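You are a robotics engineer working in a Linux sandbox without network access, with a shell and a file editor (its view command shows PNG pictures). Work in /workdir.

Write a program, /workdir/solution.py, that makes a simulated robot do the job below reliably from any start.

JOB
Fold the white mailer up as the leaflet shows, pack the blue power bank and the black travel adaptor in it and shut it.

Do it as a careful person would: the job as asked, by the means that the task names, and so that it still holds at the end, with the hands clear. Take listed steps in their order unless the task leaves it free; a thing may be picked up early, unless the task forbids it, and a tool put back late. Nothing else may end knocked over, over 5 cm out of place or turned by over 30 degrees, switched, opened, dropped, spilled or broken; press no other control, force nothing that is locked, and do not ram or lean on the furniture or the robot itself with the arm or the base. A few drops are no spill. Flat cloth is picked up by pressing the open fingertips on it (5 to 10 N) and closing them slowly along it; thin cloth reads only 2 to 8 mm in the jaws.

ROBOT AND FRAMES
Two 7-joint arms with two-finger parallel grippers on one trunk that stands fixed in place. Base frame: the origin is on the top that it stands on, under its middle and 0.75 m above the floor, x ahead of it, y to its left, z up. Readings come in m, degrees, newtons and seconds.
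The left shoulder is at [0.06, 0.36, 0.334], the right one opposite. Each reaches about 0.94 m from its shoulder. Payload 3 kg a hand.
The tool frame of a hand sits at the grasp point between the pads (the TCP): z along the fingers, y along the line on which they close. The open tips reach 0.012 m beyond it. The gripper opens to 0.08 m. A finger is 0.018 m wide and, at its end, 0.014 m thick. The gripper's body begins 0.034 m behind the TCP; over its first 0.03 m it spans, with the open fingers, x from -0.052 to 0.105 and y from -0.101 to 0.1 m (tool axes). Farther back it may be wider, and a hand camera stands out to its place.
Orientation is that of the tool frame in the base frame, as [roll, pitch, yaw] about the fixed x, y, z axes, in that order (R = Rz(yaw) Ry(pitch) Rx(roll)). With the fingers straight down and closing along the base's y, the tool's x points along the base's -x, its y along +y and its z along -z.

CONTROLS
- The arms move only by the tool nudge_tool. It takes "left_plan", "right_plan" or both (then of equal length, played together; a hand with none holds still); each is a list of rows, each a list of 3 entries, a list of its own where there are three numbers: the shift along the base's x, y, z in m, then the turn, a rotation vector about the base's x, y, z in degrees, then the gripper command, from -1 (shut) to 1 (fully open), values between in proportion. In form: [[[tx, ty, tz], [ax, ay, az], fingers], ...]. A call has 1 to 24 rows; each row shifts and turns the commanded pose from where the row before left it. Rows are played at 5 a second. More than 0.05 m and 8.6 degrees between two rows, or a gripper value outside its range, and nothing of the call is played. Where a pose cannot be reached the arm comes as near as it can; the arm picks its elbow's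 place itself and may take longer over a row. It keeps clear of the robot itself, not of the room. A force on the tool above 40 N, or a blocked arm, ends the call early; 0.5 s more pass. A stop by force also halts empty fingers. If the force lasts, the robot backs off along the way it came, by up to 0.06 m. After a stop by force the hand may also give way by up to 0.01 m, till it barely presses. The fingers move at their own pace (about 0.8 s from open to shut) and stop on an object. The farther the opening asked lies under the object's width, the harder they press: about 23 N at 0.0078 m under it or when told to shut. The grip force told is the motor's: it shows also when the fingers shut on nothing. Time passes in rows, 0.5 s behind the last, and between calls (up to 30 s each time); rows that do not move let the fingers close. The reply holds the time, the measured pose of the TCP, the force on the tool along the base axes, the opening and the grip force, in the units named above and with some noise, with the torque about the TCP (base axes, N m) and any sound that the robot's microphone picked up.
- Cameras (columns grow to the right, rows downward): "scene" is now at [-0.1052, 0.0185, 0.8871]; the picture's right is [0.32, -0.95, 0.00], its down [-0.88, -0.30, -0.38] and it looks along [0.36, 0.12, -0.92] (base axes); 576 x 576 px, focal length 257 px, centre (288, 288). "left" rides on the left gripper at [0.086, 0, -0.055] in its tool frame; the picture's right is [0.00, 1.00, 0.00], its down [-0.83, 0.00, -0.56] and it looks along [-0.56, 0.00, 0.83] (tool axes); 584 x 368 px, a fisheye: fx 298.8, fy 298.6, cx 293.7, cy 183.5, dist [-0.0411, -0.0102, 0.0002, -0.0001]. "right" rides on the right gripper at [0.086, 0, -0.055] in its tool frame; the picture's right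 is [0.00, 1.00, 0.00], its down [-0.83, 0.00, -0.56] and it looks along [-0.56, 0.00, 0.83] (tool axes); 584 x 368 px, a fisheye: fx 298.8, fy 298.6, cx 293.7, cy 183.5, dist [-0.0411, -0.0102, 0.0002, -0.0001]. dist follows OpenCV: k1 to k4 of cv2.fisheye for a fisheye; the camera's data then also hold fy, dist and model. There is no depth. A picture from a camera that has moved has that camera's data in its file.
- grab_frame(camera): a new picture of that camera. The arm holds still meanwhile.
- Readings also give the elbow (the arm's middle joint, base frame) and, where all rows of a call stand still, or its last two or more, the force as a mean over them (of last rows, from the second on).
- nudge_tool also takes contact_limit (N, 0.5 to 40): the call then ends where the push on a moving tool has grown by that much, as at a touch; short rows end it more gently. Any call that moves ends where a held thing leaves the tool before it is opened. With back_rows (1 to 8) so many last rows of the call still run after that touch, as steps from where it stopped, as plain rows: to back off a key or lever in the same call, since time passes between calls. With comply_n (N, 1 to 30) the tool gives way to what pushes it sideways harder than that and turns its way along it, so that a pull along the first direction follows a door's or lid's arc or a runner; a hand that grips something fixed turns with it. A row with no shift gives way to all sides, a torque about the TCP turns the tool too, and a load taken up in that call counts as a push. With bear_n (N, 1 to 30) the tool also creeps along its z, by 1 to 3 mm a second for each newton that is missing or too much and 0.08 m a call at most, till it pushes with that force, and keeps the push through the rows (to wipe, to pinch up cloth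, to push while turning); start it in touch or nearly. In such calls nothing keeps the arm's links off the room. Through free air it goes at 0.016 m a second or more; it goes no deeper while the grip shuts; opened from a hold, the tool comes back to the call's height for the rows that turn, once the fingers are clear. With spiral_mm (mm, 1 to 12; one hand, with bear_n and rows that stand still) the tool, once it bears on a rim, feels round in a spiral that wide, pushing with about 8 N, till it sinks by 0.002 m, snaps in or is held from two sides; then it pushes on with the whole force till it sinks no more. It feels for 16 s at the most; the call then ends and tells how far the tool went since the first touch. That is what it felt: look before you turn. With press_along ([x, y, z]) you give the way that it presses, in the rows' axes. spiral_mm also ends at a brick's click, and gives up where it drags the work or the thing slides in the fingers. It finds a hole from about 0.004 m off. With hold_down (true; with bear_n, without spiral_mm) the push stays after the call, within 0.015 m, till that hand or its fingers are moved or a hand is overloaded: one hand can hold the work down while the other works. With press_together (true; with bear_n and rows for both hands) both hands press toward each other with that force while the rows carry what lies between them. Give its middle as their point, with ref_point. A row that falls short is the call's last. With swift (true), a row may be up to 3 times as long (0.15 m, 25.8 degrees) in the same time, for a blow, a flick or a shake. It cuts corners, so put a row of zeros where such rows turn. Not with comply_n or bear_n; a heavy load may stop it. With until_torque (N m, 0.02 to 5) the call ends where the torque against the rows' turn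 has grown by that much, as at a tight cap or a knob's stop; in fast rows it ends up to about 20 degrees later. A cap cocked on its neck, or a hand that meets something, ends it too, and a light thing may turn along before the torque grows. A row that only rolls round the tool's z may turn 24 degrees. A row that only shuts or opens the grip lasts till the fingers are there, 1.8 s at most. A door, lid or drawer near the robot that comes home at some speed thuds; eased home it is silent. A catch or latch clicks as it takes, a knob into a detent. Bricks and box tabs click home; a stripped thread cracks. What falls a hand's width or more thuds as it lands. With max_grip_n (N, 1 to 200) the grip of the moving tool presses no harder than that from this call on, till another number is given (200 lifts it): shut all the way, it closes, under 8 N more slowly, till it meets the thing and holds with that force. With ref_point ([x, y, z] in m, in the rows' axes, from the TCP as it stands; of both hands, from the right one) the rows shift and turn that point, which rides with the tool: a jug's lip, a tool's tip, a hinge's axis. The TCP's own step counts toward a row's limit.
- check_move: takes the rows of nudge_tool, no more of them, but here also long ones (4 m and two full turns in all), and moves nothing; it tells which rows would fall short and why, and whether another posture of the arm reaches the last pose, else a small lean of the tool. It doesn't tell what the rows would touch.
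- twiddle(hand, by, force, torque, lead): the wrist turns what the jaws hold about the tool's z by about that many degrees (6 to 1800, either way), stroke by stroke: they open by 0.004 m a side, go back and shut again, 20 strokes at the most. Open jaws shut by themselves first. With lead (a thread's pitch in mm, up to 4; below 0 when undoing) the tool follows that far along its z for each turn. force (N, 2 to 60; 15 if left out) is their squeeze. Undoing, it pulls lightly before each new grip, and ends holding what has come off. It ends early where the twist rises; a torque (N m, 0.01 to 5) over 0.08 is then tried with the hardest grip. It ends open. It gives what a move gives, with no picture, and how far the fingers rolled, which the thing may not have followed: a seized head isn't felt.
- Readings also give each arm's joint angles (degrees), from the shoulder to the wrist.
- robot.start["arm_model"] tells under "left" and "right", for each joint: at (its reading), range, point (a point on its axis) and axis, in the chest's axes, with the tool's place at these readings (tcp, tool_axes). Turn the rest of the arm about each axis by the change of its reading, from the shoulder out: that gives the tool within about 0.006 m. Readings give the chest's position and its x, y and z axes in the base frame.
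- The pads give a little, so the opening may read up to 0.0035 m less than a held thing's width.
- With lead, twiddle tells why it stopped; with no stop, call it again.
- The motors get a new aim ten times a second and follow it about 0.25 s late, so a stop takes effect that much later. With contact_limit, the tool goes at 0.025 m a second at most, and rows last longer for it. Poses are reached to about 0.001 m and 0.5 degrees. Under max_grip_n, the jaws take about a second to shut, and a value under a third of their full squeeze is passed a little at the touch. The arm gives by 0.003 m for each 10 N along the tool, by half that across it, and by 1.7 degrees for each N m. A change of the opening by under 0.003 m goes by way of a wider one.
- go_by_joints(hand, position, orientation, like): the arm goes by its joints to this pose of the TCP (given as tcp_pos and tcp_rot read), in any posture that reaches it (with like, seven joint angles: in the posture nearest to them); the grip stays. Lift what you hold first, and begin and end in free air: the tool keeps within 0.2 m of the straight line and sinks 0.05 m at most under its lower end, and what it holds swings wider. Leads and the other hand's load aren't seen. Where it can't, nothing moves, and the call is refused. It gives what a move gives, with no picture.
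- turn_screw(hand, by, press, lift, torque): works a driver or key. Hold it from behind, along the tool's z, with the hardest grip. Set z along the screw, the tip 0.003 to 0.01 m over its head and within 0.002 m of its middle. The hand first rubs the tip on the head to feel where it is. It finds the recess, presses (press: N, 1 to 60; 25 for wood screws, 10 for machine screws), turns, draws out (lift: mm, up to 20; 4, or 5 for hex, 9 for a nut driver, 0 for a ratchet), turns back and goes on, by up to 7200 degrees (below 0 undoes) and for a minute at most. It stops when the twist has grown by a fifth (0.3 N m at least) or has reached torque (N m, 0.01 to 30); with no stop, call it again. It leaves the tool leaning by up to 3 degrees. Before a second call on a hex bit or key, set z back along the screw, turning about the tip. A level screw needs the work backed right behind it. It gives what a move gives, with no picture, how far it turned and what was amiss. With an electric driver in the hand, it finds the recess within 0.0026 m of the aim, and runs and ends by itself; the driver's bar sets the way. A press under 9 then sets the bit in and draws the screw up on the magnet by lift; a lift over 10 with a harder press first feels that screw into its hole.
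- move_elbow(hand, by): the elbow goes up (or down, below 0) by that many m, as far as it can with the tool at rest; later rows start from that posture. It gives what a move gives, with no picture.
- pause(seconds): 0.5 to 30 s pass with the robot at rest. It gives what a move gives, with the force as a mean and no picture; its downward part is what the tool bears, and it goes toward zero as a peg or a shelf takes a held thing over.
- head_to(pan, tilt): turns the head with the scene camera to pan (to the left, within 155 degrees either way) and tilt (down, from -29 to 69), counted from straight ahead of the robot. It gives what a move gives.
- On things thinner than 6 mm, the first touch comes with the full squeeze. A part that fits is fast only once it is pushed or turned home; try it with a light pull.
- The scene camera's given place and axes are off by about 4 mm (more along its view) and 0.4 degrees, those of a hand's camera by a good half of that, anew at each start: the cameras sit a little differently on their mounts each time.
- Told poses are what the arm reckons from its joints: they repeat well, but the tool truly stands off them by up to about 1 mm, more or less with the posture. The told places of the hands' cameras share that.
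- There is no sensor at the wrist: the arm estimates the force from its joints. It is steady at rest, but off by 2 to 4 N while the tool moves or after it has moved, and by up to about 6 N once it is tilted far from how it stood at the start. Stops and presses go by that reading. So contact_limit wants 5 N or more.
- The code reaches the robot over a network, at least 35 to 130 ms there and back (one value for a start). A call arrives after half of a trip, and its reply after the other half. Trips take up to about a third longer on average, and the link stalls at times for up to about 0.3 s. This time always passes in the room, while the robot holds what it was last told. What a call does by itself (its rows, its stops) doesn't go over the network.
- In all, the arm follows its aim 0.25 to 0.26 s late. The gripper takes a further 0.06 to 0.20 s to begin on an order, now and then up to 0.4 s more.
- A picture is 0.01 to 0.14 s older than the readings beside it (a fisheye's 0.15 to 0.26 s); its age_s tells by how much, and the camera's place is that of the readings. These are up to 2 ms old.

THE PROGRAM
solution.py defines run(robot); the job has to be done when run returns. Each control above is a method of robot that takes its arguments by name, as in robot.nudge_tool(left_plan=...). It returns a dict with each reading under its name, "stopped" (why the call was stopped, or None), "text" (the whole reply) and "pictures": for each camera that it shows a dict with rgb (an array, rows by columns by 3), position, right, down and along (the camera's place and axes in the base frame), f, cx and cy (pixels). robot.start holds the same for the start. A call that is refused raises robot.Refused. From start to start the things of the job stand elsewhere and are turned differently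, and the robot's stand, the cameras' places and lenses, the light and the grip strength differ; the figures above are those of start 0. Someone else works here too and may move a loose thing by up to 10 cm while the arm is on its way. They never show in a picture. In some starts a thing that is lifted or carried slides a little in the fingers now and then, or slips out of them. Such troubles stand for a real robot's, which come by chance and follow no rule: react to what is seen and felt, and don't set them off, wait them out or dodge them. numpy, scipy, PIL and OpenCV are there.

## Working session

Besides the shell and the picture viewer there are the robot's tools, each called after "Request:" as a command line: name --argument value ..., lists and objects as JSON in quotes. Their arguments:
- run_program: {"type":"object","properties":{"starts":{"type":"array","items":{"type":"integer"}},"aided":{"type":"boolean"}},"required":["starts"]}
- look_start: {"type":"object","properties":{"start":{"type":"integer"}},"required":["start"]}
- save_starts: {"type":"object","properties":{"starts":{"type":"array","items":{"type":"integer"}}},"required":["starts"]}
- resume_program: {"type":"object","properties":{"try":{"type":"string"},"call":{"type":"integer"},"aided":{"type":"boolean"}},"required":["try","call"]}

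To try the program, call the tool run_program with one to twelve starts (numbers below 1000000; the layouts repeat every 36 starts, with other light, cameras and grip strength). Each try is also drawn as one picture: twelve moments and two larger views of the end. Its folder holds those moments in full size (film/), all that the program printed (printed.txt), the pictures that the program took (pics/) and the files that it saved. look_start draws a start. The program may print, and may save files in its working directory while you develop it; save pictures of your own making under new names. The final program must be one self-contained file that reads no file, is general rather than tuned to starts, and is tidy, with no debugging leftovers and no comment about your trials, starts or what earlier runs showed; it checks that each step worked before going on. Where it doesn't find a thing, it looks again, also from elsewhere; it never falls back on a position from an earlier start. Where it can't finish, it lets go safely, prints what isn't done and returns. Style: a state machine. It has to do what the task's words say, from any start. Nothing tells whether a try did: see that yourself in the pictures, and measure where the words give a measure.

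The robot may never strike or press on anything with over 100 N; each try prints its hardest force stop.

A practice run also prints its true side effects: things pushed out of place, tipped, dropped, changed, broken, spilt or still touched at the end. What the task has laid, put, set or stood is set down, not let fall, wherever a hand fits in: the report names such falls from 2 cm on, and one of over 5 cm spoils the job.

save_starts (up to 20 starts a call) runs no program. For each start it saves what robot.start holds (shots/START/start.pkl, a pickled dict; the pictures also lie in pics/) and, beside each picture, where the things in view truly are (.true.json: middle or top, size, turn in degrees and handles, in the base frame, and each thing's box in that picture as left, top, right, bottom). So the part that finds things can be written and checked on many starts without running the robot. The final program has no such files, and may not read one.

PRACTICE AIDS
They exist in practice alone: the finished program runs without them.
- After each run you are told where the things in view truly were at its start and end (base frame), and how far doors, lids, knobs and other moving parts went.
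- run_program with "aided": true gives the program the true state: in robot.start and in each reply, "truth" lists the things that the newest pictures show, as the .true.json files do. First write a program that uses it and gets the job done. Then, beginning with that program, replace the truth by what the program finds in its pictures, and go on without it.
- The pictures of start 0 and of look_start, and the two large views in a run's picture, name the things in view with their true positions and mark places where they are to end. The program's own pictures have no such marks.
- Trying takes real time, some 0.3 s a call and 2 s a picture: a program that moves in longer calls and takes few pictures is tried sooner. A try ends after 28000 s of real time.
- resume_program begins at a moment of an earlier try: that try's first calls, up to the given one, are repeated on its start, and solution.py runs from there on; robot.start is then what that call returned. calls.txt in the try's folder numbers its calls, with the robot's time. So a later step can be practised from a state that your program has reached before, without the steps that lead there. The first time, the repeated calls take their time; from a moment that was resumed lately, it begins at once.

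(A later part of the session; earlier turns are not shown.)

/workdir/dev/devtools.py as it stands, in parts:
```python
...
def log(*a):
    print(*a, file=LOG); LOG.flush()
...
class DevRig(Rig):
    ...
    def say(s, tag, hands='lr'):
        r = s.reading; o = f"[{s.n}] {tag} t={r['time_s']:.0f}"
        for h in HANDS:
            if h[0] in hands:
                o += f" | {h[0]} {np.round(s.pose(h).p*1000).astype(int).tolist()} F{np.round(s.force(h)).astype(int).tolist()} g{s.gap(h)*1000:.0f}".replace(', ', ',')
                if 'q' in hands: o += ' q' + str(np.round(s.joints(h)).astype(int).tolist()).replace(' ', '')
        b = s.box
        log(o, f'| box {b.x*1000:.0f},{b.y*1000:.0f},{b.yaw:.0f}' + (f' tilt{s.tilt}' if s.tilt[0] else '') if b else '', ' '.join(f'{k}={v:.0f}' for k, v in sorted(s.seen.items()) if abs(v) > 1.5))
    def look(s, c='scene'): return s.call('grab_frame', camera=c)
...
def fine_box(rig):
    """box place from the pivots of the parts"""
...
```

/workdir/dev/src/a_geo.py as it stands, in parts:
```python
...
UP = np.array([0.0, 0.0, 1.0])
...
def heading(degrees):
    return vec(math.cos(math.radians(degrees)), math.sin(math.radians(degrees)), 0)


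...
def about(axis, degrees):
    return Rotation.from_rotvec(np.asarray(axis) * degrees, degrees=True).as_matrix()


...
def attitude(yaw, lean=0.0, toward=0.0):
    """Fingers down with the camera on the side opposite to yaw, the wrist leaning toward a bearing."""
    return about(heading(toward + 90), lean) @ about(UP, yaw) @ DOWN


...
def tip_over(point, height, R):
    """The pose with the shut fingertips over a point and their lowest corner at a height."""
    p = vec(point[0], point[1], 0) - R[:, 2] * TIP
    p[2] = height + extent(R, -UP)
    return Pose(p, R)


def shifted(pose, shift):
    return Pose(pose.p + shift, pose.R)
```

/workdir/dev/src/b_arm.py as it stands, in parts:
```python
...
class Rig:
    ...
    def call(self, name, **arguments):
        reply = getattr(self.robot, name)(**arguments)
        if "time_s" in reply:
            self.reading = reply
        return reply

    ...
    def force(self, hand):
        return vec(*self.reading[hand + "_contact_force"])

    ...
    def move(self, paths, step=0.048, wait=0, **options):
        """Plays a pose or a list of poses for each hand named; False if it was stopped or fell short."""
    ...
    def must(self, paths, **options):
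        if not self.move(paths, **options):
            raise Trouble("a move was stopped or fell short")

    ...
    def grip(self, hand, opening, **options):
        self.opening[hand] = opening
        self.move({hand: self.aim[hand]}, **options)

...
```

```bash
cd /workdir/dev && cat build.sh logs.sh devtools.py steps.py steps2.py y1.py y3.py src/h_fold.py
```

```text
#!/bin/bash
cd /workdir; cat dev/src/*.py dev/devtools.py "$@" > solution.py; python3 -m py_compile solution.py
#!/bin/bash
cd /workdir; n=$(ls runs | tail -1 | cut -d_ -f1); for d in runs/${2:-$n}_*; do echo "== $d"; cut -c1-${1:-220} $d/log.txt; done


# ============================================================ DEV ONLY
LOG = open('log.txt', 'w')
np.set_printoptions(precision=4, suppress=True, linewidth=200)
def log(*a):
    print(*a, file=LOG); LOG.flush()
SH={'front wall':'F','back wall':'B','lid':'L','tuck flap':'T','left front ear':'lfe','right front ear':'rfe','left back ear':'lbe','right back ear':'rbe','left outer wall':'lo','left wall top':'lt','left inner wall':'li','right outer wall':'ro','right wall top':'rt','right inner wall':'ri','left lid wing':'lw','right lid wing':'rw'}
class DevRig(Rig):
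    def __init__(s, robot):
        s.n = 0; s.things = {}; s.ang = {}; s.seen = {}; s.verbose = False; s.box = None
        super().__init__(robot); s.take(robot.start)
        for h in HANDS:
            if robot.start[h + '_grip_force'] > 3: s.opening[h] = 0
    def take(s, r):
        tr = r.get('truth', [])
        if isinstance(tr, dict): tr = tr.get('things', [])
        s.seen = {}; s.fresh = set()
        for t in tr:
            n = t['name']; s.things[n] = t; s.fresh.add(n)
            if n == 'white mailer': s.box = Place(t['centre'][0], t['centre'][1], t['yaw']); s.tilt = (t.get('tilt'), t['centre'][2])
            elif n.startswith('white mailer ') and n[13:] in SH: s.ang[SH[n[13:]]] = s.seen[SH[n[13:]]] = t['now']
        Y = []
        for n, t in s.things.items():
            if n in s.fresh and n[13:] in ('front wall', 'back wall', 'left outer wall', 'right outer wall'):
                Y.append((n[13:], vec(*t['pivot'])))
        s.pivots = dict(Y)
    def call(s, name, **kw):
        try: r = super().call(name, **kw)
        except s.robot.Refused as e:
            log('   REFUSED', name, str(e)[:200]); raise
        s.n += 1; s.take(r)
        extra = ' '.join(l for l in r['text'].split('\n') if not l.startswith(('left_','right_','time_s','chest','head pan','pictures','truth','left joints','right joints','stopped','stops so far')))
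        if name != 'grab_frame' and (r.get('stopped') or extra.strip()): log(f'   [{s.n}] {name}', r.get('stopped') and str(r['stopped'])[:110] or '', extra[:220])
        return r
    def say(s, tag, hands='lr'):
        r = s.reading; o = f"[{s.n}] {tag} t={r['time_s']:.0f}"
        for h in HANDS:
            if h[0] in hands:
                o += f" | {h[0]} {np.round(s.pose(h).p*1000).astype(int).tolist()} F{np.round(s.force(h)).astype(int).tolist()} g{s.gap(h)*1000:.0f}".replace(', ', ',')
                if 'q' in hands: o += ' q' + str(np.round(s.joints(h)).astype(int).tolist()).replace(' ', '')
        b = s.box
        log(o, f'| box {b.x*1000:.0f},{b.y*1000:.0f},{b.yaw:.0f}' + (f' tilt{s.tilt}' if s.tilt[0] else '') if b else '', ' '.join(f'{k}={v:.0f}' for k, v in sorted(s.seen.items()) if abs(v) > 1.5))
    def look(s, c='scene'): return s.call('grab_frame', camera=c)
class TruthEyes:
    def __init__(s, rig):
        s.rig = rig; s.places = {}; s.room = None
    def survey(s):
        rig = s.rig; rig.call('head_to', pan=0, tilt=69); rig.look()
        k = STAND(rig)
        table, boxes = {'A': ((-0.45, 0.37, -0.68, 0.88), [(-0.41,-0.12,-0.25,0.5), (-0.14,0.11,0.72,0.95)]),
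                        'B': ((-0.1, 0.72, -0.59, 0.95), [(0.42,0.7,-0.13,0.9), (0.19,0.43,-0.53,-0.30)]),
                        'C': ((-0.1, 0.72, -0.95, 0.56), [(0.42,0.7,-0.53,0.11), (0.19,0.43,-0.9,-0.68)])}[k]
        P = Room.cells(); cl = np.zeros(Room.SHAPE, bool)
        for x0, x1, y0, y1 in boxes: cl |= (P[...,0] > x0) & (P[...,0] < x1) & (P[...,1] > y0) & (P[...,1] < y1)
        s.room = Room(table, cl); rig.walls = (table[2], table[3] + 0.03)
        for it in (BANK, ADAPTOR): s.item(it)
    def get(s, it):
        t = s.rig.things[it.name]; s.places[it] = Place(t['centre'][0], t['centre'][1], t['yaw']); return s.places[it]
    def item(s, it):
        s.rig.look()
        for c in HANDS:
            if it.name not in s.rig.fresh: s.rig.look(c)
        if it.name not in s.rig.fresh: log('   not seen', it.name)
        return s.get(it)
    def item_near(s, it, place, hand):
        s.rig.look(hand); p = s.get(it); return p._replace(yaw=wrap(p.yaw, place.yaw))
    def blank(s):
        s.rig.look()
        for it in (BANK, ADAPTOR):
            if it.name in s.rig.fresh: s.get(it)
        s.rig.say('blank', ''); return s.rig.box
def STAND(rig):
    b = rig.box
    if b.y < -0.1: return 'C'
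    return 'B' if any(abs(b.x - x) < 0.012 and abs(b.y - y) < 0.012 and abs(wrap(b.yaw - a)) < 5 for x, y, a in ((0.17,0.11,135),(0.08,0.15,-91),(0.16,0.19,-140),(0.08,0.18,-77))) else 'A'
def run(robot):
    import traceback
    try: experiment(robot)
    except Exception: log(traceback.format_exc())
def fine_box(rig):
    """box place from the pivots of the parts"""
    P = {'front wall': (0, -0.0615), 'back wall': (0, 0.0615), 'left outer wall': (-0.093, 0), 'right outer wall': (0.093, 0)}
    flat = {'tuck flap': (0, 0.254), 'lid': (0, 0.134), 'left lid wing': (-0.082, 0.194), 'right lid wing': (0.082, 0.194)}
    b = rig.box; A = [(0, 0)]; W = [(b.x, b.y)]
    for n, t in rig.things.items():
        if n in rig.fresh and 'pivot' in t and t['pivot'][2] < 0.0035:
            loc = turned(vec(*t['pivot'][:2]) - (b.x, b.y), -b.yaw)
            if n[13:] in P or n[13:] in flat: A.append({**P, **flat}[n[13:]]); W.append(t['pivot'][:2])
    A, W = np.array(A, float), np.array(W, float); a, w = A - A.mean(0), W - W.mean(0)
    if len(A) < 3: return b
    yaw = math.degrees(math.atan2((a[:,0]*w[:,1]-a[:,1]*w[:,0]).sum(), (a*w).sum())); o = W.mean(0) - turned(A.mean(0), yaw)
    res = np.abs(turned(A, yaw) + o - W).max()
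    if res > 0.002: log('   fine_box residual', res)
    return Place(o[0], o[1], yaw)
def on_lid(box, beta, lam, s, d, X, short=0.0):
    b, l = math.radians(beta), math.radians(lam)
    Y = 0.0615 + (0.0725 - short) * math.cos(b) + s * math.cos(l) - d * math.sin(l)
    z = 0.0015 + (0.0725 - short) * math.sin(b) + s * math.sin(l) + d * math.cos(l)
    return box.at(X, Y, z)
def crank(rig, box):
    def pin(box, beta, short=0.0005): return Pose(on_lid(box, beta, 0, 0.062, 0.030, 0.082, short), attitude(box.yaw + 90))
    for first in (0, 80):
        rig.must({'right': [pin(box, b) for b in np.arange(first + 7, 137.5, 6.5)] + [pin(box, 137)]}, wait=1); rig.say('deep')
        rig.call('pause', seconds=4)
        rig.must({'right': [pin(box, b) for b in np.linspace(130, 80, 7)]})
    rig.by('left', 0.03 * UP, step=0.015); rig.by('left', 0.2 * UP); rig.say('up')
    rig.rest('left')
    rig.must({'right': pin(Place(0.305, -0.035, -90), 73, 0)}, step=0.012); rig.say('slid', 'r')
    rig.grip('right', 0.03); rig.by('right', 0.1 * UP); rig.rest('right'); rig.look(); rig.say('look', '')
def first_lift(flap, top=45, bias=0.003):
    return [flap.arc(a, 0.0005, bias) for a in np.linspace(0, top, 10)]
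def second_lift(flap, top, bias=0.002):
    return [flap.arc(a, 0.011, bias) for a in [16, 16, 22, 28, 34, 40, 47, 54, 62, 70] + list(range(80, top + 1, 10))]
def front_wall(rig):
    box = fine_box(rig); log(box); hand, other = 'right', 'left'
    flap = Flap(box.at(0.025, -0.0615), heading(box.yaw - 90), 0.0725, attitude(box.yaw + 180)); L = flap.length
    hold = tip_over(box.at(-0.115, 0.042), CARD, attitude(box.yaw - 90, 4, box.yaw - 90))
    rig.opening.update(left=0.07, right=0)
    rig.swing({hand: flap.at(L + 0.004, 0.1), other: shifted(hold, 0.1 * UP)}); rig.say('over', 'lrq')
    rig.must({hand: flap.at(L + 0.004, 0.006), other: shifted(hold, 0.004 * UP)}, step=0.02)
    rig.must({other: shifted(hold, -0.007 * UP)}, step=0.002); rig.say('hold', other[0])
    rig.must({hand: [flap.at(L + 0.004, -0.0005), flap.at(L - 0.004, -0.0005)]}, step=0.003); rig.say('pushed')
    rig.must({hand: first_lift(flap, 45, 0.004)}); rig.say('lift', hand[0])
    rig.must({hand: [flap.arc(45, 0.001, -0.005), flap.at(L + 0.004, 0.55 * L), flap.arc(16, 0.011, -0.006)]}, step=0.012); rig.say('rest', hand[0])
    rig.must({hand: second_lift(flap, 100, 0.003)}); rig.say('100', hand[0])
    if rig.ang['F'] < 45: raise Trouble('not raised')
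    def over(a): return flap.arc(a, 0.013)
    for again in range(2):
        for a in (120, 130, 136, 140):
            ok = rig.move({hand: [over(a - 10), over(a - 5), over(a)]} if a == 120 else {hand: over(a)}, wait=1); rig.say('%d' % a, hand[0])
            if not ok or rig.force(hand)[2] > 12: break
        rig.call('pause', seconds=4); rig.say('held', hand[0])
        rig.move({hand: [over(b) for b in np.arange(a, 60, -10)]}, wait=2); rig.say('back', hand[0])
        if again == 0: rig.move({hand: [over(b) for b in (80, 90, 100)]})
    rig.move({h: shifted(rig.aim[h], 0.1 * UP) for h in HANDS})
def press(rig, hand, pose, opening, depth=0.007):
    rig.opening[hand] = opening
    rig.swing({hand: shifted(pose, (0.115 - pose.p[2]) * UP)}); rig.must({hand: shifted(pose, 0.004 * UP)}, step=0.02)
    rig.must({hand: shifted(pose, -depth * UP)}, step=0.002); rig.say('hold', hand[0] + 'q')
def carry(rig, hand, box, goal):
    turn = about(UP, goal.yaw - box.yaw); aim = rig.aim[hand]
    rig.must({hand: Pose(goal.at() + turn @ (aim.p - box.at()), turn @ aim.R)}, step=0.006, wait=1); rig.say('carried', hand[0] + 'q')
def ear(rig, box, hand, sy, top=153):
    sx = -SIDE[hand]
    def fork(e, height=0.048, dY=0):
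        u = heading(box.yaw) * sx * math.cos(math.radians(e)) - heading(box.yaw + 90) * sy * math.sin(math.radians(e))
        return tip_over(box.at(sx * 0.090, sy * (0.0615 + dY)) + 0.044 * u, height, attitude(bearing(-u), 13 * (sy > 0), bearing(u)))
    rig.opening[hand] = 0.05
    rig.swing({hand: fork(0, 0.13, 0.012)})
    rig.must({hand: fork(0, 0.05, 0.012)}, step=0.02)
    rig.opening[hand] = 0.012
    rig.must({hand: fork(0)}, step=0.003); rig.grip(hand, 0, max_grip_n=12); rig.say('pinched', hand[0] + 'q')
    rig.must({hand: [fork(e) for e in np.linspace(0, 90, 12)]}); rig.say('90', hand[0] + 'q')
    ok = rig.move({hand: [fork(e) for e in np.linspace(90, top, 9)]}, wait=1); rig.say('top', hand[0] + 'q')
    rig.call('pause', seconds=4)
    rig.must({hand: [fork(e) for e in np.linspace(top, 88, 9)]}); rig.say('back', hand[0])
    rig.grip(hand, 0.02, max_grip_n=200); rig.by(hand, 0.09 * UP); rig.say('free', '')
def ears(rig):
    for hand in ('right', 'left'):
        other = OTHER[hand]; rig.look(); box = fine_box(rig); log(box); sx = -SIDE[hand]
        press(rig, other, tip_over(box.at(-sx * 0.175, -0.012), CARD, attitude(box.yaw + 90 - 90 * sx)), 0.055)
        goal = Place(0.325, sx * 0.012, -90); carry(rig, other, box, goal)
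        rig.look(); box = fine_box(rig); log(box)
        for sy in (-1, 1): ear(rig, box, hand, sy)
        rig.rest(hand)
        carry(rig, other, box, Place(0.30, 0.03, -90))
        rig.by(other, 0.12 * UP); rig.rest(other)
def chain(o, s, a):
    """point on the outside of the inner wall, a from its hinge"""
    d = lambda t: vec(math.cos(math.radians(t)), math.sin(math.radians(t)))
    return vec(0.093, 0.0015) + 0.073 * d(o) + 0.007 * d(o + s / 2) + a * d(o + s) + 0.0015 * d(o + s - 90)
def wall(rig, box, hand):
    sx = -SIDE[hand]; R = attitude(box.yaw + 90); Y = -0.005
    def face(X, z): return tip_over(box.at(sx * (X + 0.0145 + rig.opening[hand] / 2), Y), z, R)
    def edge(o, s, ov, bias=0.0):
        X, z = chain(o, s, 0.07 - (ov if o + s > 90 else 0)); return face(X - bias, z - (ov if o + s <= 90 else 0))
    rig.opening[hand] = 0
    rig.swing({hand: face(0.248, 0.1)}); rig.say('over', hand[0] + 'q')
    rig.must({hand: face(0.248, 0.005)}, step=0.02)
    rig.must({hand: [face(0.248, -0.0005), face(0.240, -0.0005)]}, step=0.003); rig.say('pushed')
    rig.must({hand: [edge(o, 0.8 * o, 0.0005, 0.003) for o in (1, 2, 4, 6, 9, 12, 16, 20)]}); rig.say('20', hand[0])
    rig.must({hand: [edge(o, 0.8 * o, 0.0005, 0.003) for o in (25, 30, 35, 40, 45)]}, wait=5); rig.say('45', hand[0])
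    rig.must({hand: [face(0.2, 0.11), face(0.255, 0.07)]}, step=0.015); rig.say('rest', hand[0])
    rig.opening[hand] = 0.065
    rig.must({hand: face(0.245, 0.07)}, step=0.008)
    rig.look(hand); rig.look()
    o0, s0 = rig.ang[hand[0] + 'o'], rig.ang[hand[0] + 't'] + rig.ang[hand[0] + 'i']; ov = 0.015
    rig.must({hand: edge(o0, s0, ov, -0.008)}, step=0.012); rig.say('behind', hand[0] + 'q')
    rig.must({hand: [edge(o0, s0, ov, 0.001)] + [edge(o, s, ov, 0.001) for o, s in ((o0 + 2, s0 + 8), (26, 18), (32, 24), (38, 29), (45, 33), (52, 37))]}, step=0.01); rig.say('52,37', hand[0])
    for o, s in ((62, 41), (75, 46), (87, 55), (90, 70), (90, 80), (90, 90)):
        rig.must({hand: edge(o, s, ov)}, step=0.006, wait=1); rig.say('%d,%d' % (o, s), hand[0])
    rig.look(hand); rig.look()
    rig.must({hand: face(0.033, 0.063)}, step=0.004, wait=1); rig.say('down', hand[0])
    for op in (0.058, 0.052, 0.048):
        rig.opening[hand] = op; rig.must({hand: face(0.033, 0.063)}, wait=1)
    rig.say('outer in', hand[0])
    rig.must({hand: face(0.033, 0.038)}, step=0.004, wait=1); rig.say('deep', hand[0])
    for op in (0.04, 0.032, 0.024, 0.016):
        rig.opening[hand] = op; rig.must({hand: face(0.095 - op - 0.0145, 0.038)}, wait=2); rig.say('op %.3f' % op, hand[0])
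    rig.opening[hand] = 0; rig.must({hand: tip_over(box.at(sx * 0.0895, Y), 0.038, R)}, wait=4); rig.say('shut', hand[0])
def travel(rig, hand, goal):
    q = posture(hand, goal)
    if q is None: raise Trouble('no posture')
    reply = rig.call("go_by_joints", hand=hand, position=goal.p.tolist(), like=q.tolist(), orientation=Rotation.from_matrix(goal.R).as_euler("xyz", degrees=True).tolist())
    rig.aim[hand] = rig.pose(hand) if reply["stopped"] else goal
def roomy(hand, pose, z):
    off = pose.p - FOOT[hand]; off[2] = 0; r = np.linalg.norm(off)
    return Pose(FOOT[hand] + off * max(1, 0.33 / r) + z * UP, pose.R)
def forward(hand, pose, z):
    dy = pose.p[1] - FOOT[hand][1]
    return Pose(vec(max(pose.p[0], 0.06 + math.sqrt(max(0.33 ** 2 - dy ** 2, 0))), pose.p[1], z), pose.R)
def come(rig, hand, pose, opening, over, out=roomy):
    """by joints to a place above, then down to `over` above the pose"""
    rig.opening[hand] = opening
    travel(rig, hand, out(hand, pose, 0.2))
    rig.must({hand: [out(hand, pose, min(0.2, pose.p[2] + over + 0.02)), shifted(pose, over * UP)]}, step=0.025)
def leave(rig, hand, over, out=roomy):
    pose = rig.aim[hand]
    rig.must({hand: [shifted(pose, over * UP), out(hand, pose, pose.p[2] + over + 0.02), out(hand, pose, max(0.2, pose.p[2] + over + 0.02))]})
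def home(rig, hand): travel(rig, hand, rest_pose(hand))
def ear(rig, box, hand, sy, top=153):
    sx = -SIDE[hand]; rad, z = (0.049, 0.050) if sy > 0 else (0.042, 0.050)
    def fork(e, height=z, dY=0):
        u = heading(box.yaw) * sx * math.cos(math.radians(e)) - heading(box.yaw + 90) * sy * math.sin(math.radians(e))
        return tip_over(box.at(sx * 0.090, sy * (0.0615 + dY)) + rad * u, height, attitude(bearing(-u)))
    come(rig, hand, fork(0, z, 0.012), 0.05, 0.035); rig.say('over', hand[0] + 'q')
    rig.must({hand: fork(0, z + 0.002, 0.012)}, step=0.02)
    rig.opening[hand] = 0.012
    rig.must({hand: fork(0)}, step=0.003); rig.grip(hand, 0, max_grip_n=12); rig.say('pinched', hand[0] + 'q')
    rig.must({hand: [fork(e) for e in np.linspace(0, 90, 12)]}); rig.say('90', hand[0] + 'q')
    ok = rig.move({hand: [fork(e) for e in np.linspace(90, top, 9)]}, wait=1); rig.say('top', hand[0] + 'q')
    rig.call('pause', seconds=4)
    rig.must({hand: [fork(e) for e in np.linspace(top, 88, 9)]}); rig.say('back', hand[0])
    rig.grip(hand, 0.02, max_grip_n=200); leave(rig, hand, 0.04); rig.say('free', '')
def ears(rig, hand, X):
    other = OTHER[hand]; rig.look(); box = fine_box(rig); log(box); sx = -SIDE[hand]
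    pose = tip_over(box.at(-sx * X, 0.04), CARD, attitude(box.yaw + 90 - 90 * sx))
    come(rig, other, pose, 0, 0.004, forward); rig.must({other: shifted(pose, -0.005 * UP)}, step=0.002); rig.say('hold', other[0] + 'q')
    for sy in (-1, 1): ear(rig, box, hand, sy)
    leave(rig, other, 0.01, forward)
    home(rig, hand); home(rig, other)
def carry(rig, hand, goal):
    rig.look(); box = fine_box(rig); log(box); sx = -SIDE[hand]
    def pinch(box, dY=0, z=0.056): return tip_over(box.at(sx * 0.03, -0.0615 + dY), z, attitude(box.yaw + 90 + 90 * sx))
    come(rig, hand, pinch(box, -0.008), 0.04, 0.03); rig.must({hand: pinch(box, -0.008)}, step=0.015)
    rig.opening[hand] = 0.008; rig.must({hand: pinch(box)}, step=0.003); rig.grip(hand, 0, max_grip_n=200); rig.say('pinched', hand[0] + 'q')
    rig.must({hand: pinch(goal)}, step=0.01); rig.say('carried', hand[0] + 'q')
    rig.grip(hand, 0.04); leave(rig, hand, 0.03); home(rig, hand)
def travel(rig, hand, goal):
    q = posture(hand, goal)
    if q is None: raise Trouble('no posture')
    reply = rig.call("go_by_joints", hand=hand, position=goal.p.tolist(), like=q.tolist(), orientation=Rotation.from_matrix(goal.R).as_euler("xyz", degrees=True).tolist())
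    rig.aim[hand] = rig.pose(hand) if reply["stopped"] else goal
def roomy(hand, pose, z):
    off = pose.p - FOOT[hand]; off[2] = 0; r = np.linalg.norm(off)
    return Pose(FOOT[hand] + off * max(1, 0.33 / r) + z * UP, pose.R)
def forward(hand, pose, z):
    dy = pose.p[1] - FOOT[hand][1]
    return Pose(vec(max(pose.p[0], 0.06 + math.sqrt(max(0.33 ** 2 - dy ** 2, 0))), pose.p[1], z), pose.R)
def come(rig, hand, pose, opening, over, out=roomy):
    """by joints to a place above, then down to `over` above the pose"""
    rig.opening[hand] = opening
    travel(rig, hand, out(hand, pose, 0.2))
    rig.must({hand: [out(hand, pose, min(0.2, pose.p[2] + over + 0.02)), shifted(pose, over * UP)]}, step=0.025)
def leave(rig, hand, over, out=roomy):
    pose = rig.aim[hand]
    rig.must({hand: [shifted(pose, over * UP), out(hand, pose, pose.p[2] + over + 0.02), out(hand, pose, max(0.2, pose.p[2] + over + 0.02))]})
def home(rig, hand): travel(rig, hand, rest_pose(hand))
def ear(rig, box, hand, sy, top=153):
    sx = -SIDE[hand]; rad, z = (0.049, 0.050) if sy > 0 else (0.042, 0.050)
    def fork(e, height=z, dY=0):
        u = heading(box.yaw) * sx * math.cos(math.radians(e)) - heading(box.yaw + 90) * sy * math.sin(math.radians(e))
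        return tip_over(box.at(sx * 0.090, sy * (0.0615 + dY)) + rad * u, height, attitude(bearing(-u)))
    come(rig, hand, fork(0, z, 0.012), 0.05, 0.035); rig.say('over', hand[0] + 'q')
    rig.must({hand: fork(0, z + 0.002, 0.012)}, step=0.02)
    rig.opening[hand] = 0.012
    rig.must({hand: fork(0)}, step=0.003); rig.grip(hand, 0, max_grip_n=12); rig.say('pinched', hand[0] + 'q')
    rig.must({hand: [fork(e) for e in np.linspace(0, 90, 12)]}); rig.say('90', hand[0] + 'q')
    ok = rig.move({hand: [fork(e) for e in np.linspace(90, top, 9)]}, wait=1); rig.say('top', hand[0] + 'q')
    rig.call('pause', seconds=4)
    rig.must({hand: [fork(e) for e in np.linspace(top, 88, 9)]}); rig.say('back', hand[0])
    rig.grip(hand, 0.02, max_grip_n=200); leave(rig, hand, 0.04); rig.say('free', '')
def ears(rig, hand, X):
    other = OTHER[hand]; rig.look(); box = fine_box(rig); log(box); sx = -SIDE[hand]
    pose = tip_over(box.at(-sx * X, 0.04), CARD, attitude(box.yaw + 90 - 90 * sx))
    come(rig, other, pose, 0, 0.004, forward); rig.must({other: shifted(pose, -0.005 * UP)}, step=0.002); rig.say('hold', other[0] + 'q')
    for sy in (-1, 1): ear(rig, box, hand, sy)
    leave(rig, other, 0.01, forward)
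    home(rig, hand); home(rig, other)
def carry(rig, hand, goal):
    rig.look(); box = fine_box(rig); log(box); sx = -SIDE[hand]
    def pinch(box, dY=0, z=0.056): return tip_over(box.at(sx * 0.03, -0.0615 + dY), z, attitude(box.yaw + 90 + 90 * sx))
    come(rig, hand, pinch(box, -0.008), 0.04, 0.03); rig.must({hand: pinch(box, -0.008)}, step=0.015)
    rig.opening[hand] = 0.008; rig.must({hand: pinch(box)}, step=0.003); rig.grip(hand, 0, max_grip_n=200); rig.say('pinched', hand[0] + 'q')
    rig.must({hand: pinch(goal)}, step=0.01); rig.say('carried', hand[0] + 'q')
    rig.grip(hand, 0.04); leave(rig, hand, 0.03); home(rig, hand)
def experiment(robot):
    rig = DevRig(robot)
    carry(rig, 'right', Place(0.295, -0.04, -90))
    ears(rig, 'left', 0.175)
    carry(rig, 'right', Place(0.295, 0.075, -90))
    ears(rig, 'right', 0.155)
    rig.look(); rig.say('look', '')
    box = fine_box(rig); log(box)
    def grab(gap, Y, z, yaw):
        rig.opening['left'] = gap; return tip_over(box.at(-0.092, Y), z, attitude(box.yaw + yaw))
    come(rig, 'left', grab(0.044, 0.004, 0.07, 6), 0.044, 0.012); rig.say('over', 'lq')
    for gap, Y, z, yaw in ((0.044, 0.004, 0.070, 6), (0.036, 0.003, 0.068, 9), (0.028, 0.002, 0.066, 12), (0.02, 0.001, 0.063, 15), (0.012, 0, 0.06, 18), (0.006, 0, 0.057, 18), (0.006, 0, 0.055, 18)):
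        rig.must({'left': grab(gap, Y, z, yaw)}, step=0.002, wait=1); rig.say('grab', 'l')
    rig.look('left'); rig.look('right'); rig.look()
def experiment(robot):
    rig = DevRig(robot); rig.opening['left'] = 0.006; rig.aim['left'] = shifted(rig.aim['left'], -0.005 * UP); rig.look(); box = fine_box(rig); log(box)
    hand = 'right'; sx = 1; R = attitude(box.yaw + 90); h = 'r'; rig.opening[hand] = 0
    def face(X, z): return tip_over(box.at(sx * (X + 0.0145), 0), z, R)
    come(rig, hand, face(0.251, 0.0), 0, 0.006, forward)
    for z in (0.0008, -0.0003):
        rig.must({hand: face(0.251, z)}, step=0.003, wait=2); log(z, rig.pose(hand).p, rig.force(hand))
        for X in np.arange(0.249, 0.2405, -0.001):
            ok = rig.move({hand: face(X, z)}, wait=1); log('%.4f' % X, rig.pose(hand).p, rig.force(hand), rig.force('left'))
            if not ok: log(rig.reading['stopped']); break
        rig.must({hand: face(0.251, 0.002)}, step=0.003)
    rig.must({hand: face(0.251, 0.0008)}, step=0.003)
    rig.move({hand: face(0.237, 0.0008)}, step=0.001, contact_limit=6); log(rig.reading['stopped'], rig.pose(hand).p, rig.force(hand))


# ---------------------------------------------------------------------------- folding

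class Flap(namedtuple("Flap", "hinge outward length R")):
    """A panel with a level hinge on the table, and how a shut hand stands that pushes it from its edge."""

    def at(self, distance, height):
        """The tip's side that faces the hinge at that distance from it, its lowest corner at that height."""
        pose = tip_over(self.hinge, height, self.R)
        ahead = (pose.p - self.hinge) @ self.outward - extent(self.R, -self.outward)
        return shifted(pose, (distance - ahead) * self.outward)

    def arc(self, angle, overlap, squeeze=0.0):
        """The tip behind the panel at that angle, that far past its edge, and pressed that far toward the hinge."""
        s, c = math.sin(math.radians(angle)), math.cos(math.radians(angle))
        radius = self.length - squeeze - overlap * (angle > 90)
        return self.at(radius * c + CARD / 2 * s, radius * s + CARD / 2 * (1 - c) - overlap * (angle <= 90))
```

```bash
cd /workdir && ls runs/050_start9 runs/050_start9/pics | tail -40; tail -8 runs/050_start9/calls.txt | cut -c1-400; dev/logs.sh 230 | tail -30
```

```text
runs/050_start9:
calls.txt
film
film.png
log.txt
pics
printed.txt
solution.py

runs/050_start9/pics:
281_scene.json
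281_scene.png
282_scene.json
282_scene.png
283_left.json
283_left.png
255 480.3 s nudge_tool
256 481.6 s nudge_tool
257 482.8 s nudge_tool
258 484.6 s nudge_tool
259 485.9 s nudge_tool
260 487.1 s nudge_tool
261 488.4 s nudge_tool
262 489.3 s nudge_tool
[11] 19 t=454 | r [302,-155,90] F[0,-2,0] g0 q[37,-3,3,170,1,12,-52] | box 298,73,-89 B=88 F=88 lbe=87 lfe=86 lw=78 rbe=88 rfe=86 ri=13 ro=18 rt=14
[12] 25 t=455 | r [302,-143,105] F[1,-2,0] g0 | box 298,73,-89 B=88 F=88 lbe=87 lfe=86 lw=78 rbe=88 rfe=86 ri=14 ro=25 rt=15
[13] 31 t=456 | r [302,-130,119] F[0,-2,0] g0 | box 298,73,-89 B=88 F=88 lbe=87 lfe=86 lw=78 rbe=88 rfe=86 ri=13 ro=34 rt=15
[14] 38 t=457 | r [302,-112,132] F[2,-2,1] g0 | box 298,73,-89 B=88 F=88 lbe=87 lfe=86 lw=78 rbe=88 rfe=86 ri=13 ro=41 rt=16
[15] 45 t=458 | r [301,-94,142] F[1,-2,0] g0 | box 298,73,-89 B=88 F=88 lbe=87 lfe=86 lw=78 rbe=88 rfe=86 ri=10 ro=53 rt=14
[16] 50 t=459 | r [301,-78,147] F[2,-2,2] g0 | box 298,73,-89 B=88 F=88 lbe=87 lfe=86 lw=78 rbe=88 rfe=86 ri=11 ro=59 rt=15
[17] held t=462 | r [301,-78,147] F[2,-2,2] g0 | box 298,73,-89 B=88 F=88 lbe=87 lfe=86 lw=78 rbe=88 rfe=86 ri=11 ro=59 rt=15
[18] rest t=466 | r [314,-194,73] F[1,0,0] g0 q[18,0,15,172,-1,8,32] | box 298,73,-89 B=88 F=88 L=-81 lbe=86 lfe=86 lw=78 rbe=88 ro=26 rt=3
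[19] behind t=467 | r [315,-178,68] F[1,0,-1] g0 q[19,3,15,170,-6,7,39] | box 298,73,-89 B=88 F=88 L=-81 lbe=86 lfe=86 lw=78 rbe=88 ro=26 rt=3
[20] 75,46 t=472 | r [312,-26,140] F[1,-1,0] g0 | box 298,73,-89 B=88 F=88 lbe=86 lfe=86 lw=78 rbe=89 rfe=89 ri=6 ro=88 rt=10 rw=78
[25] down t=480 | r [311,-9,77] F[3,0,3] g65 | box 298,73,-89 B=88 F=88 lbe=86 lfe=86 lw=78 rbe=90 rfe=90 ri=11 ro=90 rt=95 rw=78
[28] deep t=485 | l [298,164,74] F[-1,2,21] g4 | r [311,0,48] F[1,2,3] g48 | box 298,73,-89 B=88 F=88 lbe=86 lfe=86 lw=78 rbe=90 rfe=90 ri=36 ro=90 rt=100 rw=78
[29] op 0.040 t=486 | r [311,-4,48] F[3,3,1] g40 | box 298,73,-89 B=88 F=88 lbe=86 lfe=86 lw=78 rbe=90 rfe=90 ri=43 ro=90 rt=100 rw=78
[30] op 0.032 t=487 | r [311,-8,47] F[1,3,0] g33 | box 298,73,-89 B=88 F=88 lbe=86 lfe=86 lw=78 rbe=90 rfe=90 ri=52 ro=90 rt=100 rw=78
[31] op 0.024 t=488 | r [311,-12,47] F[0,3,-1] g25 | box 299,72,-89 B=88 F=88 lbe=86 lfe=86 lw=78 rbe=90 rfe=90 ri=62 ro=90 rt=99 rw=78
   [32] nudge_tool stopped in row 2 (left hand): the force on the tool passed its limit at 40 N (the readings are from after the  
Traceback (most recent call last):
  File "solution.py", line 755, in run
    try: experiment(robot)
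         ~~~~~~~~~~^^^^^^^
  File "solution.py", line 984, in experiment
    attempt()
    ~~~~~~~^^
  File "solution.py", line 969, in attempt
    rig.opening[hand] = 0; rig.must({hand: at(0.088, 0.034)}, wait=4, max_grip_n=200)
                           ~~~~~~~~^^^^^^^^^^^^^^^^^^^^^^^^^^^^^^^^^^^^^^^^^^^^^^^^^^
  File "solution.py", line 243, in must
    raise Trouble("a move was stopped or fell short")
<run_path>.Trouble: a move was stopped or fell short
```

```bash
cd /workdir && cat > dev/y4.py <<'EOF'
def experiment(robot):
    rig = DevRig(robot); rig.opening['left'] = 0.006; rig.aim['left'] = shifted(rig.aim['left'], -0.005 * UP); rig.look(); box = fine_box(rig); log(box)
    hand = 'right'; R = attitude(box.yaw + 90); rig.opening[hand] = 0.024
    def at(X, z, roll=0): return tip_over(box.at(X, 0.012), z, about(heading(box.yaw + 90), roll) @ R)
    def st(tag):
        rig.say(tag + ' grip%.0f' % rig.reading['right_grip_force']); return 'click' in rig.reading['text']
    def attempt():
        rig.must({hand: at(0.0895, 0.034)}, step=0.002, wait=1); st('centred')
        for op in (0.02, 0.016, 0.012, 0.008):
            rig.opening[hand] = op; rig.must({hand: at(0.0895, 0.034)}, wait=3)
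            if st('op %.3f' % op): return
        rig.opening[hand] = 0; rig.must({hand: at(0.0895, 0.034)}, wait=4)
        if st('A'): return
        rig.must({hand: at(0.0895, 0.030)}, step=0.001, wait=2)
        if st('A down'): return
        rig.opening[hand] = 0.016; rig.must({hand: at(0.0895, 0.032)}, wait=4)
        if st('B open'): return
        rig.opening[hand] = 0; rig.must({hand: at(0.0895, 0.032)}, wait=4)
        if st('B'): return
    attempt()
    log(rig.reading['text'][:1500])
    rig.look(hand); rig.grip(hand, 0.03); rig.call('pause', seconds=1); st('opened'); rig.look(hand)
    log([ (n, t) for n, t in rig.things.items() if 'right inner' in n or n == 'white mailer'])
EOF
dev/build.sh dev/steps.py dev/steps2.py dev/y4.py
```

```text
(no output)
```

Request:
resume_program --try "050_start9" --call 261 --aided true

```text
start 9: the program ran to its end; ended at 496 s after 6 calls; force stops 1, the hardest at 40 N; side effects: post box left front ear is still touched; post box left back ear is still touched; post box right side is still touched; post box right inner is still touched; picture: runs/051_start9/film.png
truly, at the start (base frame, m): white mailer middle [0.078, 0.155, 0.002], turned -91.0 degrees; blue power bank middle [0.261, 0.551, 0.011], turned 72.0 degrees; white mailer inside top [0.082, 0.155, 0.003], turned -91.0 degrees; black travel adaptor middle [0.256, -0.165, 0.013], turned 87.0 degrees; yellow long-sleeved t-shirt middle [0.565, 0.044, 0.024], its own corners (two of the hem, then the upper outer ends) [[0.627, 0.084, 0.009], [0.631, 0.043, 0.006], [0.601, -0.035, 0.008], [0.488, 0.052, 0.006]], the middle of its top edge [0.589, -0.039, 0.006], 18% lying open; red t-shirt middle [0.552, 0.34, 0.023],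 its own corners (two of the hem, then the upper outer ends) [[0.636, 0.308, 0.007], [0.553, 0.295, 0.026], [0.521, 0.387, 0.006], [0.629, 0.224, 0.006]], the middle of its top edge [0.461, 0.346, 0.008], 25% lying open; laundry tray middle [0.56, 0.19, 0.02], turned -90.0 degrees; white mailer tuck flap middle [0.365, 0.149, 0.002], turned to -0.0 degrees (shut 90.0, open 0.0); mailer leaflet middle [0.591, 0.748, 0.133], turned -91.0 degrees; white mailer left lid wing middle [0.275, 0.26, 0.002], turned to 0.0 degrees (shut 90.0, open 0.0); white mailer right lid wing middle [0.27, 0.041, 0.002], turned to 0.0 degrees (shut 90.0, open 0.0); white mailer lid middle [0.272, 0.151, 0.002], turned to -0.0 degrees (shut 90.0, open 0.0); white mailer left back ear middle [0.177, 0.271, 0.002], turned to 0.0 degrees (shut 90.0, open 0.0); white mailer left inner wall middle [0.082, 0.364, 0.002], turned to 0.0 degrees (shut 90.0, open 0.0); white mailer right back ear middle [0.171, 0.035, 0.002], turned to 0.0 degrees (shut 90.0, open 0.0)
truly, at the end (base frame, m): white mailer middle [0.3, 0.071, 0.002], turned -89.0 degrees; blue power bank middle [0.261, 0.551, 0.011], turned 72.0 degrees; white mailer inside top [0.304, 0.071, 0.003], turned -89.0 degrees; white mailer right inner wall middle [0.302, -0.016, 0.041], turned to 109.8 degrees (shut 90.0, open 0.0); white mailer right outer wall middle [0.302, -0.023, 0.038], turned to 90.0 degrees (shut 90.0, open 0.0); white mailer right back ear middle [0.337, -0.019, 0.037], turned to 89.6 degrees (shut 90.0, open 0.0); white mailer right wall top middle [0.302, -0.019, 0.076], turned to 70.3 degrees (shut 90.0, open 0.0); white mailer right front ear middle [0.268, -0.02, 0.037], turned to 89.6 degrees (shut 90.0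, open 0.0); white mailer left back ear middle [0.332, 0.164, 0.037], turned to 83.8 degrees (shut 90.0, open 0.0); white mailer left front ear middle [0.264, 0.163, 0.037], turned to 83.1 degrees (shut 90.0, open 0.0); white mailer left outer wall middle [0.297, 0.201, 0.002], turned to 0.4 degrees (shut 90.0, open 0.0); white mailer back wall middle [0.362, 0.072, 0.038], turned to 88.9 degrees (shut 90.0, open 0.0); white mailer left wall top middle [0.296, 0.241, 0.002], turned to 0.2 degrees (shut 90.0, open 0.0); white mailer front wall middle [0.238, 0.069, 0.038], turned to 89.8 degrees (shut 90.0, open 0.0); white mailer left lid wing middle [0.417, 0.162, 0.109], turned to 77.5 degrees (shut 90.0, open 0.0); white mailer left inner wall middle [0.295, 0.28, 0.002], turned to -0.3 degrees (shut 90.0, open 0.0)
truly, parts that move: white mailer tuck flap turns from 90 (shut) to 0 (open) degrees: -0 at the start, -0 to 92 on the way, 92 at the end; white mailer left lid wing turns from 90 (shut) to 0 (open) degrees: 0 at the start, 0 to 77.6 on the way, 77.5 at the end; white mailer right lid wing turns from 90 (shut) to 0 (open) degrees: 0 at the start, 0 to 78.5 on the way, 78.5 at the end; white mailer lid turns from 90 (shut) to 0 (open) degrees: -0 at the start, -81.3 to -0 on the way, -81.3 at the end; white mailer left back ear turns from 90 (shut) to 0 (open) degrees: 0 at the start, 0 to 87 on the way, 83.8 at the end; white mailer left inner wall turns from 90 (shut) to 0 (open) degrees: 0 at the start, -0.3 to 0 on the way, -0.3 at the end; white mailer right back ear turns from 90 (shut) to 0 (open) degrees: 0 at the start, 0 to 90 on the way, 89.6 at the end; white mailer left front ear turns from 90 (shut) to 0 (open) degrees: 85.9 at the start, 81.7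 to 87.2 on the way, 83.1 at the end
```

```bash
cd /workdir; dev/logs.sh 600
```

```text
== runs/051_start9
Place(x=np.float64(0.2986), y=np.float64(0.07239999999999999), yaw=-88.50913787541207)
[2] centred grip4 t=490 | l [298,164,74] F[0,2,22] g4 | r [313,-15,47] F[0,8,2] g25 | box 299,71,-88 B=88 F=88 lbe=84 lfe=85 lw=78 rbe=90 rfe=90 ri=66 ro=89 rt=97 rw=78
[3] op 0.020 grip4 t=492 | l [298,164,74] F[1,2,21] g4 | r [313,-16,47] F[0,8,3] g21 | box 299,69,-88 B=89 F=89 lbe=82 lfe=82 lw=78 rbe=90 rfe=90 ri=70 ro=89 rt=94 rw=78
[4] op 0.016 grip17 t=493 | l [298,164,74] F[1,2,21] g4 | r [313,-17,48] F[0,3,4] g19 | box 299,69,-88 B=89 F=89 lbe=81 lfe=82 lw=78 rbe=90 rfe=90 ri=79 ro=89 rt=87 rw=78
[5] op 0.012 grip22 t=495 | l [298,164,74] F[1,2,21] g4 | r [313,-18,48] F[1,1,4] g15 | box 299,69,-88 B=89 F=89 lbe=81 lfe=82 lw=78 rbe=90 rfe=90 ri=96 ro=90 rt=75 rw=78
   [6] nudge_tool stopped in row 1 (right hand): the force on the tool passed its limit at 40 N (the readings are from after the 
Traceback (most recent call last):
  File "solution.py", line 755, in run
    try: experiment(robot)
         ~~~~~~~~~~^^^^^^^
  File "solution.py", line 945, in experiment
    attempt()
    ~~~~~~~^^
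  File "solution.py", line 935, in attempt
    rig.opening[hand] = op; rig.must({hand: at(0.0895, 0.034)}, wait=3)
                            ~~~~~~~~^^^^^^^^^^^^^^^^^^^^^^^^^^^^^^^^^^^
  File "solution.py", line 243, in must
    raise Trouble("a move was stopped or fell short")
<run_path>.Trouble: a move was stopped or fell short
```

```bash
cd /workdir && cat > dev/y4.py <<'EOF'
def experiment(robot):
    rig = DevRig(robot); rig.opening['left'] = 0.006; rig.aim['left'] = shifted(rig.aim['left'], -0.005 * UP); rig.look(); box = fine_box(rig); log(box)
    hand = 'right'; R = attitude(box.yaw + 90); rig.opening[hand] = 0.024; press = rig.aim['left']
    def at(X, z, roll=0): return tip_over(box.at(X, 0.012), z, about(heading(box.yaw + 90), roll) @ R)
    def st(tag):
        rig.say(tag + ' grip%.0f' % rig.reading['right_grip_force']); return 'click' in rig.reading['text']
    def go(op, X, z, wait=2):
        rig.opening[hand] = op
        if not rig.move({hand: at(X, z)}, step=0.001, wait=wait): rig.move({'left': press}, step=0.003)
        return st('op %.4f X %.4f z %.4f' % (op, X, z))
    def attempt():
        for op, X, z in ((0.024, 0.0835, 0.032), (0.02, 0.085, 0.0335), (0.016, 0.087, 0.0355), (0.012, 0.0885, 0.0375), (0.0085, 0.0895, 0.039)):
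            if go(op, X, z): return
        for z in (0.037, 0.035, 0.033, 0.031, 0.030, 0.029, 0.028):
            if go(0.0085, 0.0895, z): return
            if rig.force(hand)[2] > 25: return
    attempt()
    log(rig.reading['text'][-500:])
    rig.look(hand); rig.grip(hand, 0.03); rig.call('pause', seconds=1); st('opened'); rig.look(hand)
    log([ (n, t) for n, t in rig.things.items() if 'right inner' in n or n == 'white mailer'])
EOF
dev/build.sh dev/steps.py dev/steps2.py dev/y4.py
```

```text
(no output)
```

Request:
resume_program --try "050_start9" --call 261 --aided true

```text
start 9: the program ran to its end; ended at 509 s after 17 calls; force stops 0; side effects: post box left front ear is still touched; post box left back ear is still touched; post box right inner is still touched; post box right roll is still touched; picture: runs/052_start9/film.png
truly, at the start (base frame, m): white mailer middle [0.078, 0.155, 0.002], turned -91.0 degrees; blue power bank middle [0.261, 0.551, 0.011], turned 72.0 degrees; white mailer inside top [0.082, 0.155, 0.003], turned -91.0 degrees; black travel adaptor middle [0.256, -0.165, 0.013], turned 87.0 degrees; yellow long-sleeved t-shirt middle [0.565, 0.044, 0.024], its own corners (two of the hem, then the upper outer ends) [[0.627, 0.084, 0.009], [0.631, 0.043, 0.006], [0.601, -0.035, 0.008], [0.488, 0.052, 0.006]], the middle of its top edge [0.589, -0.039, 0.006], 18% lying open; red t-shirt middle [0.552, 0.34, 0.023], its own corners (two of the hem, then the upper outer ends) [[0.636, 0.308, 0.007], [0.553, 0.295, 0.026], [0.521, 0.387, 0.006], [0.629, 0.224, 0.006]], the middle of its top edge [0.461, 0.346, 0.008], 25% lying open; laundry tray middle [0.56, 0.19, 0.02], turned -90.0 degrees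; white mailer tuck flap middle [0.365, 0.149, 0.002], turned to -0.0 degrees (shut 90.0, open 0.0); mailer leaflet middle [0.591, 0.748, 0.133], turned -91.0 degrees; white mailer left lid wing middle [0.275, 0.26, 0.002], turned to 0.0 degrees (shut 90.0, open 0.0); white mailer right lid wing middle [0.27, 0.041, 0.002], turned to 0.0 degrees (shut 90.0, open 0.0); white mailer lid middle [0.272, 0.151, 0.002], turned to -0.0 degrees (shut 90.0, open 0.0); white mailer left back ear middle [0.177, 0.271, 0.002], turned to 0.0 degrees (shut 90.0, open 0.0); white mailer left inner wall middle [0.082, 0.364, 0.002], turned to 0.0 degrees (shut 90.0, open 0.0); white mailer right back ear middle [0.171, 0.035, 0.002], turned to 0.0 degrees (shut 90.0, open 0.0)
truly, at the end (base frame, m): white mailer middle [0.299, 0.071, 0.002], turned -89.0 degrees; blue power bank middle [0.261, 0.551, 0.011], turned 72.0 degrees; white mailer inside top [0.303, 0.071, 0.003], turned -89.0 degrees; white mailer right outer wall middle [0.301, -0.023, 0.038], turned to 89.0 degrees (shut 90.0, open 0.0); white mailer right inner wall middle [0.301, -0.006, 0.041], turned to 81.1 degrees (shut 90.0, open 0.0); white mailer right wall top middle [0.301, -0.02, 0.075], turned to 83.1 degrees (shut 90.0, open 0.0); white mailer right front ear middle [0.266, -0.02, 0.038], turned to 89.5 degrees (shut 90.0, open 0.0); white mailer left back ear middle [0.332, 0.165, 0.037], turned to 83.9 degrees (shut 90.0, open 0.0); white mailer left front ear middle [0.262, 0.163, 0.038], turned to 85.1 degrees (shut 90.0, open 0.0); white mailer left outer wall middle [0.297, 0.201, 0.002], turned to 0.6 degrees (shut 90.0, open 0.0); white mailer back wall middle [0.362, 0.072, 0.038], turned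 to 88.3 degrees (shut 90.0, open 0.0); white mailer left wall top middle [0.296, 0.241, 0.002], turned to 0.7 degrees (shut 90.0, open 0.0); white mailer front wall middle [0.236, 0.07, 0.038], turned to 87.5 degrees (shut 90.0, open 0.0); white mailer left lid wing middle [0.417, 0.161, 0.109], turned to 77.5 degrees (shut 90.0, open 0.0); white mailer left inner wall middle [0.295, 0.28, 0.003], turned to -0.0 degrees (shut 90.0, open 0.0); white mailer lid middle [0.422, 0.074, 0.082], turned to -81.1 degrees (shut 90.0, open 0.0)
truly, parts that move: white mailer tuck flap turns from 90 (shut) to 0 (open) degrees: -0 at the start, -0 to -0 on the way, -0 at the end; white mailer left lid wing turns from 90 (shut) to 0 (open) degrees: 0 at the start, 0 to 77.6 on the way, 77.5 at the end; white mailer right lid wing turns from 90 (shut) to 0 (open) degrees: 0 at the start, 0 to 0 on the way, 0 at the end; white mailer lid turns from 90 (shut) to 0 (open) degrees: -0 at the start, -81.3 to -0 on the way, -81.1 at the end; white mailer left back ear turns from 90 (shut) to 0 (open) degrees: 0 at the start, 0 to 86 on the way, 83.9 at the end; white mailer left inner wall turns from 90 (shut) to 0 (open) degrees: 0 at the start, 0 to 0 on the way, -0 at the end; white mailer right back ear turns from 90 (shut) to 0 (open) degrees: 0 at the start, 0 to 0 on the way, 0 at the end; white mailer right inner wall turns from 90 (shut) to 0 (open) degrees: 61.7 at the start, 61.7 to 109.8 on the way, 81.1 at the end
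```

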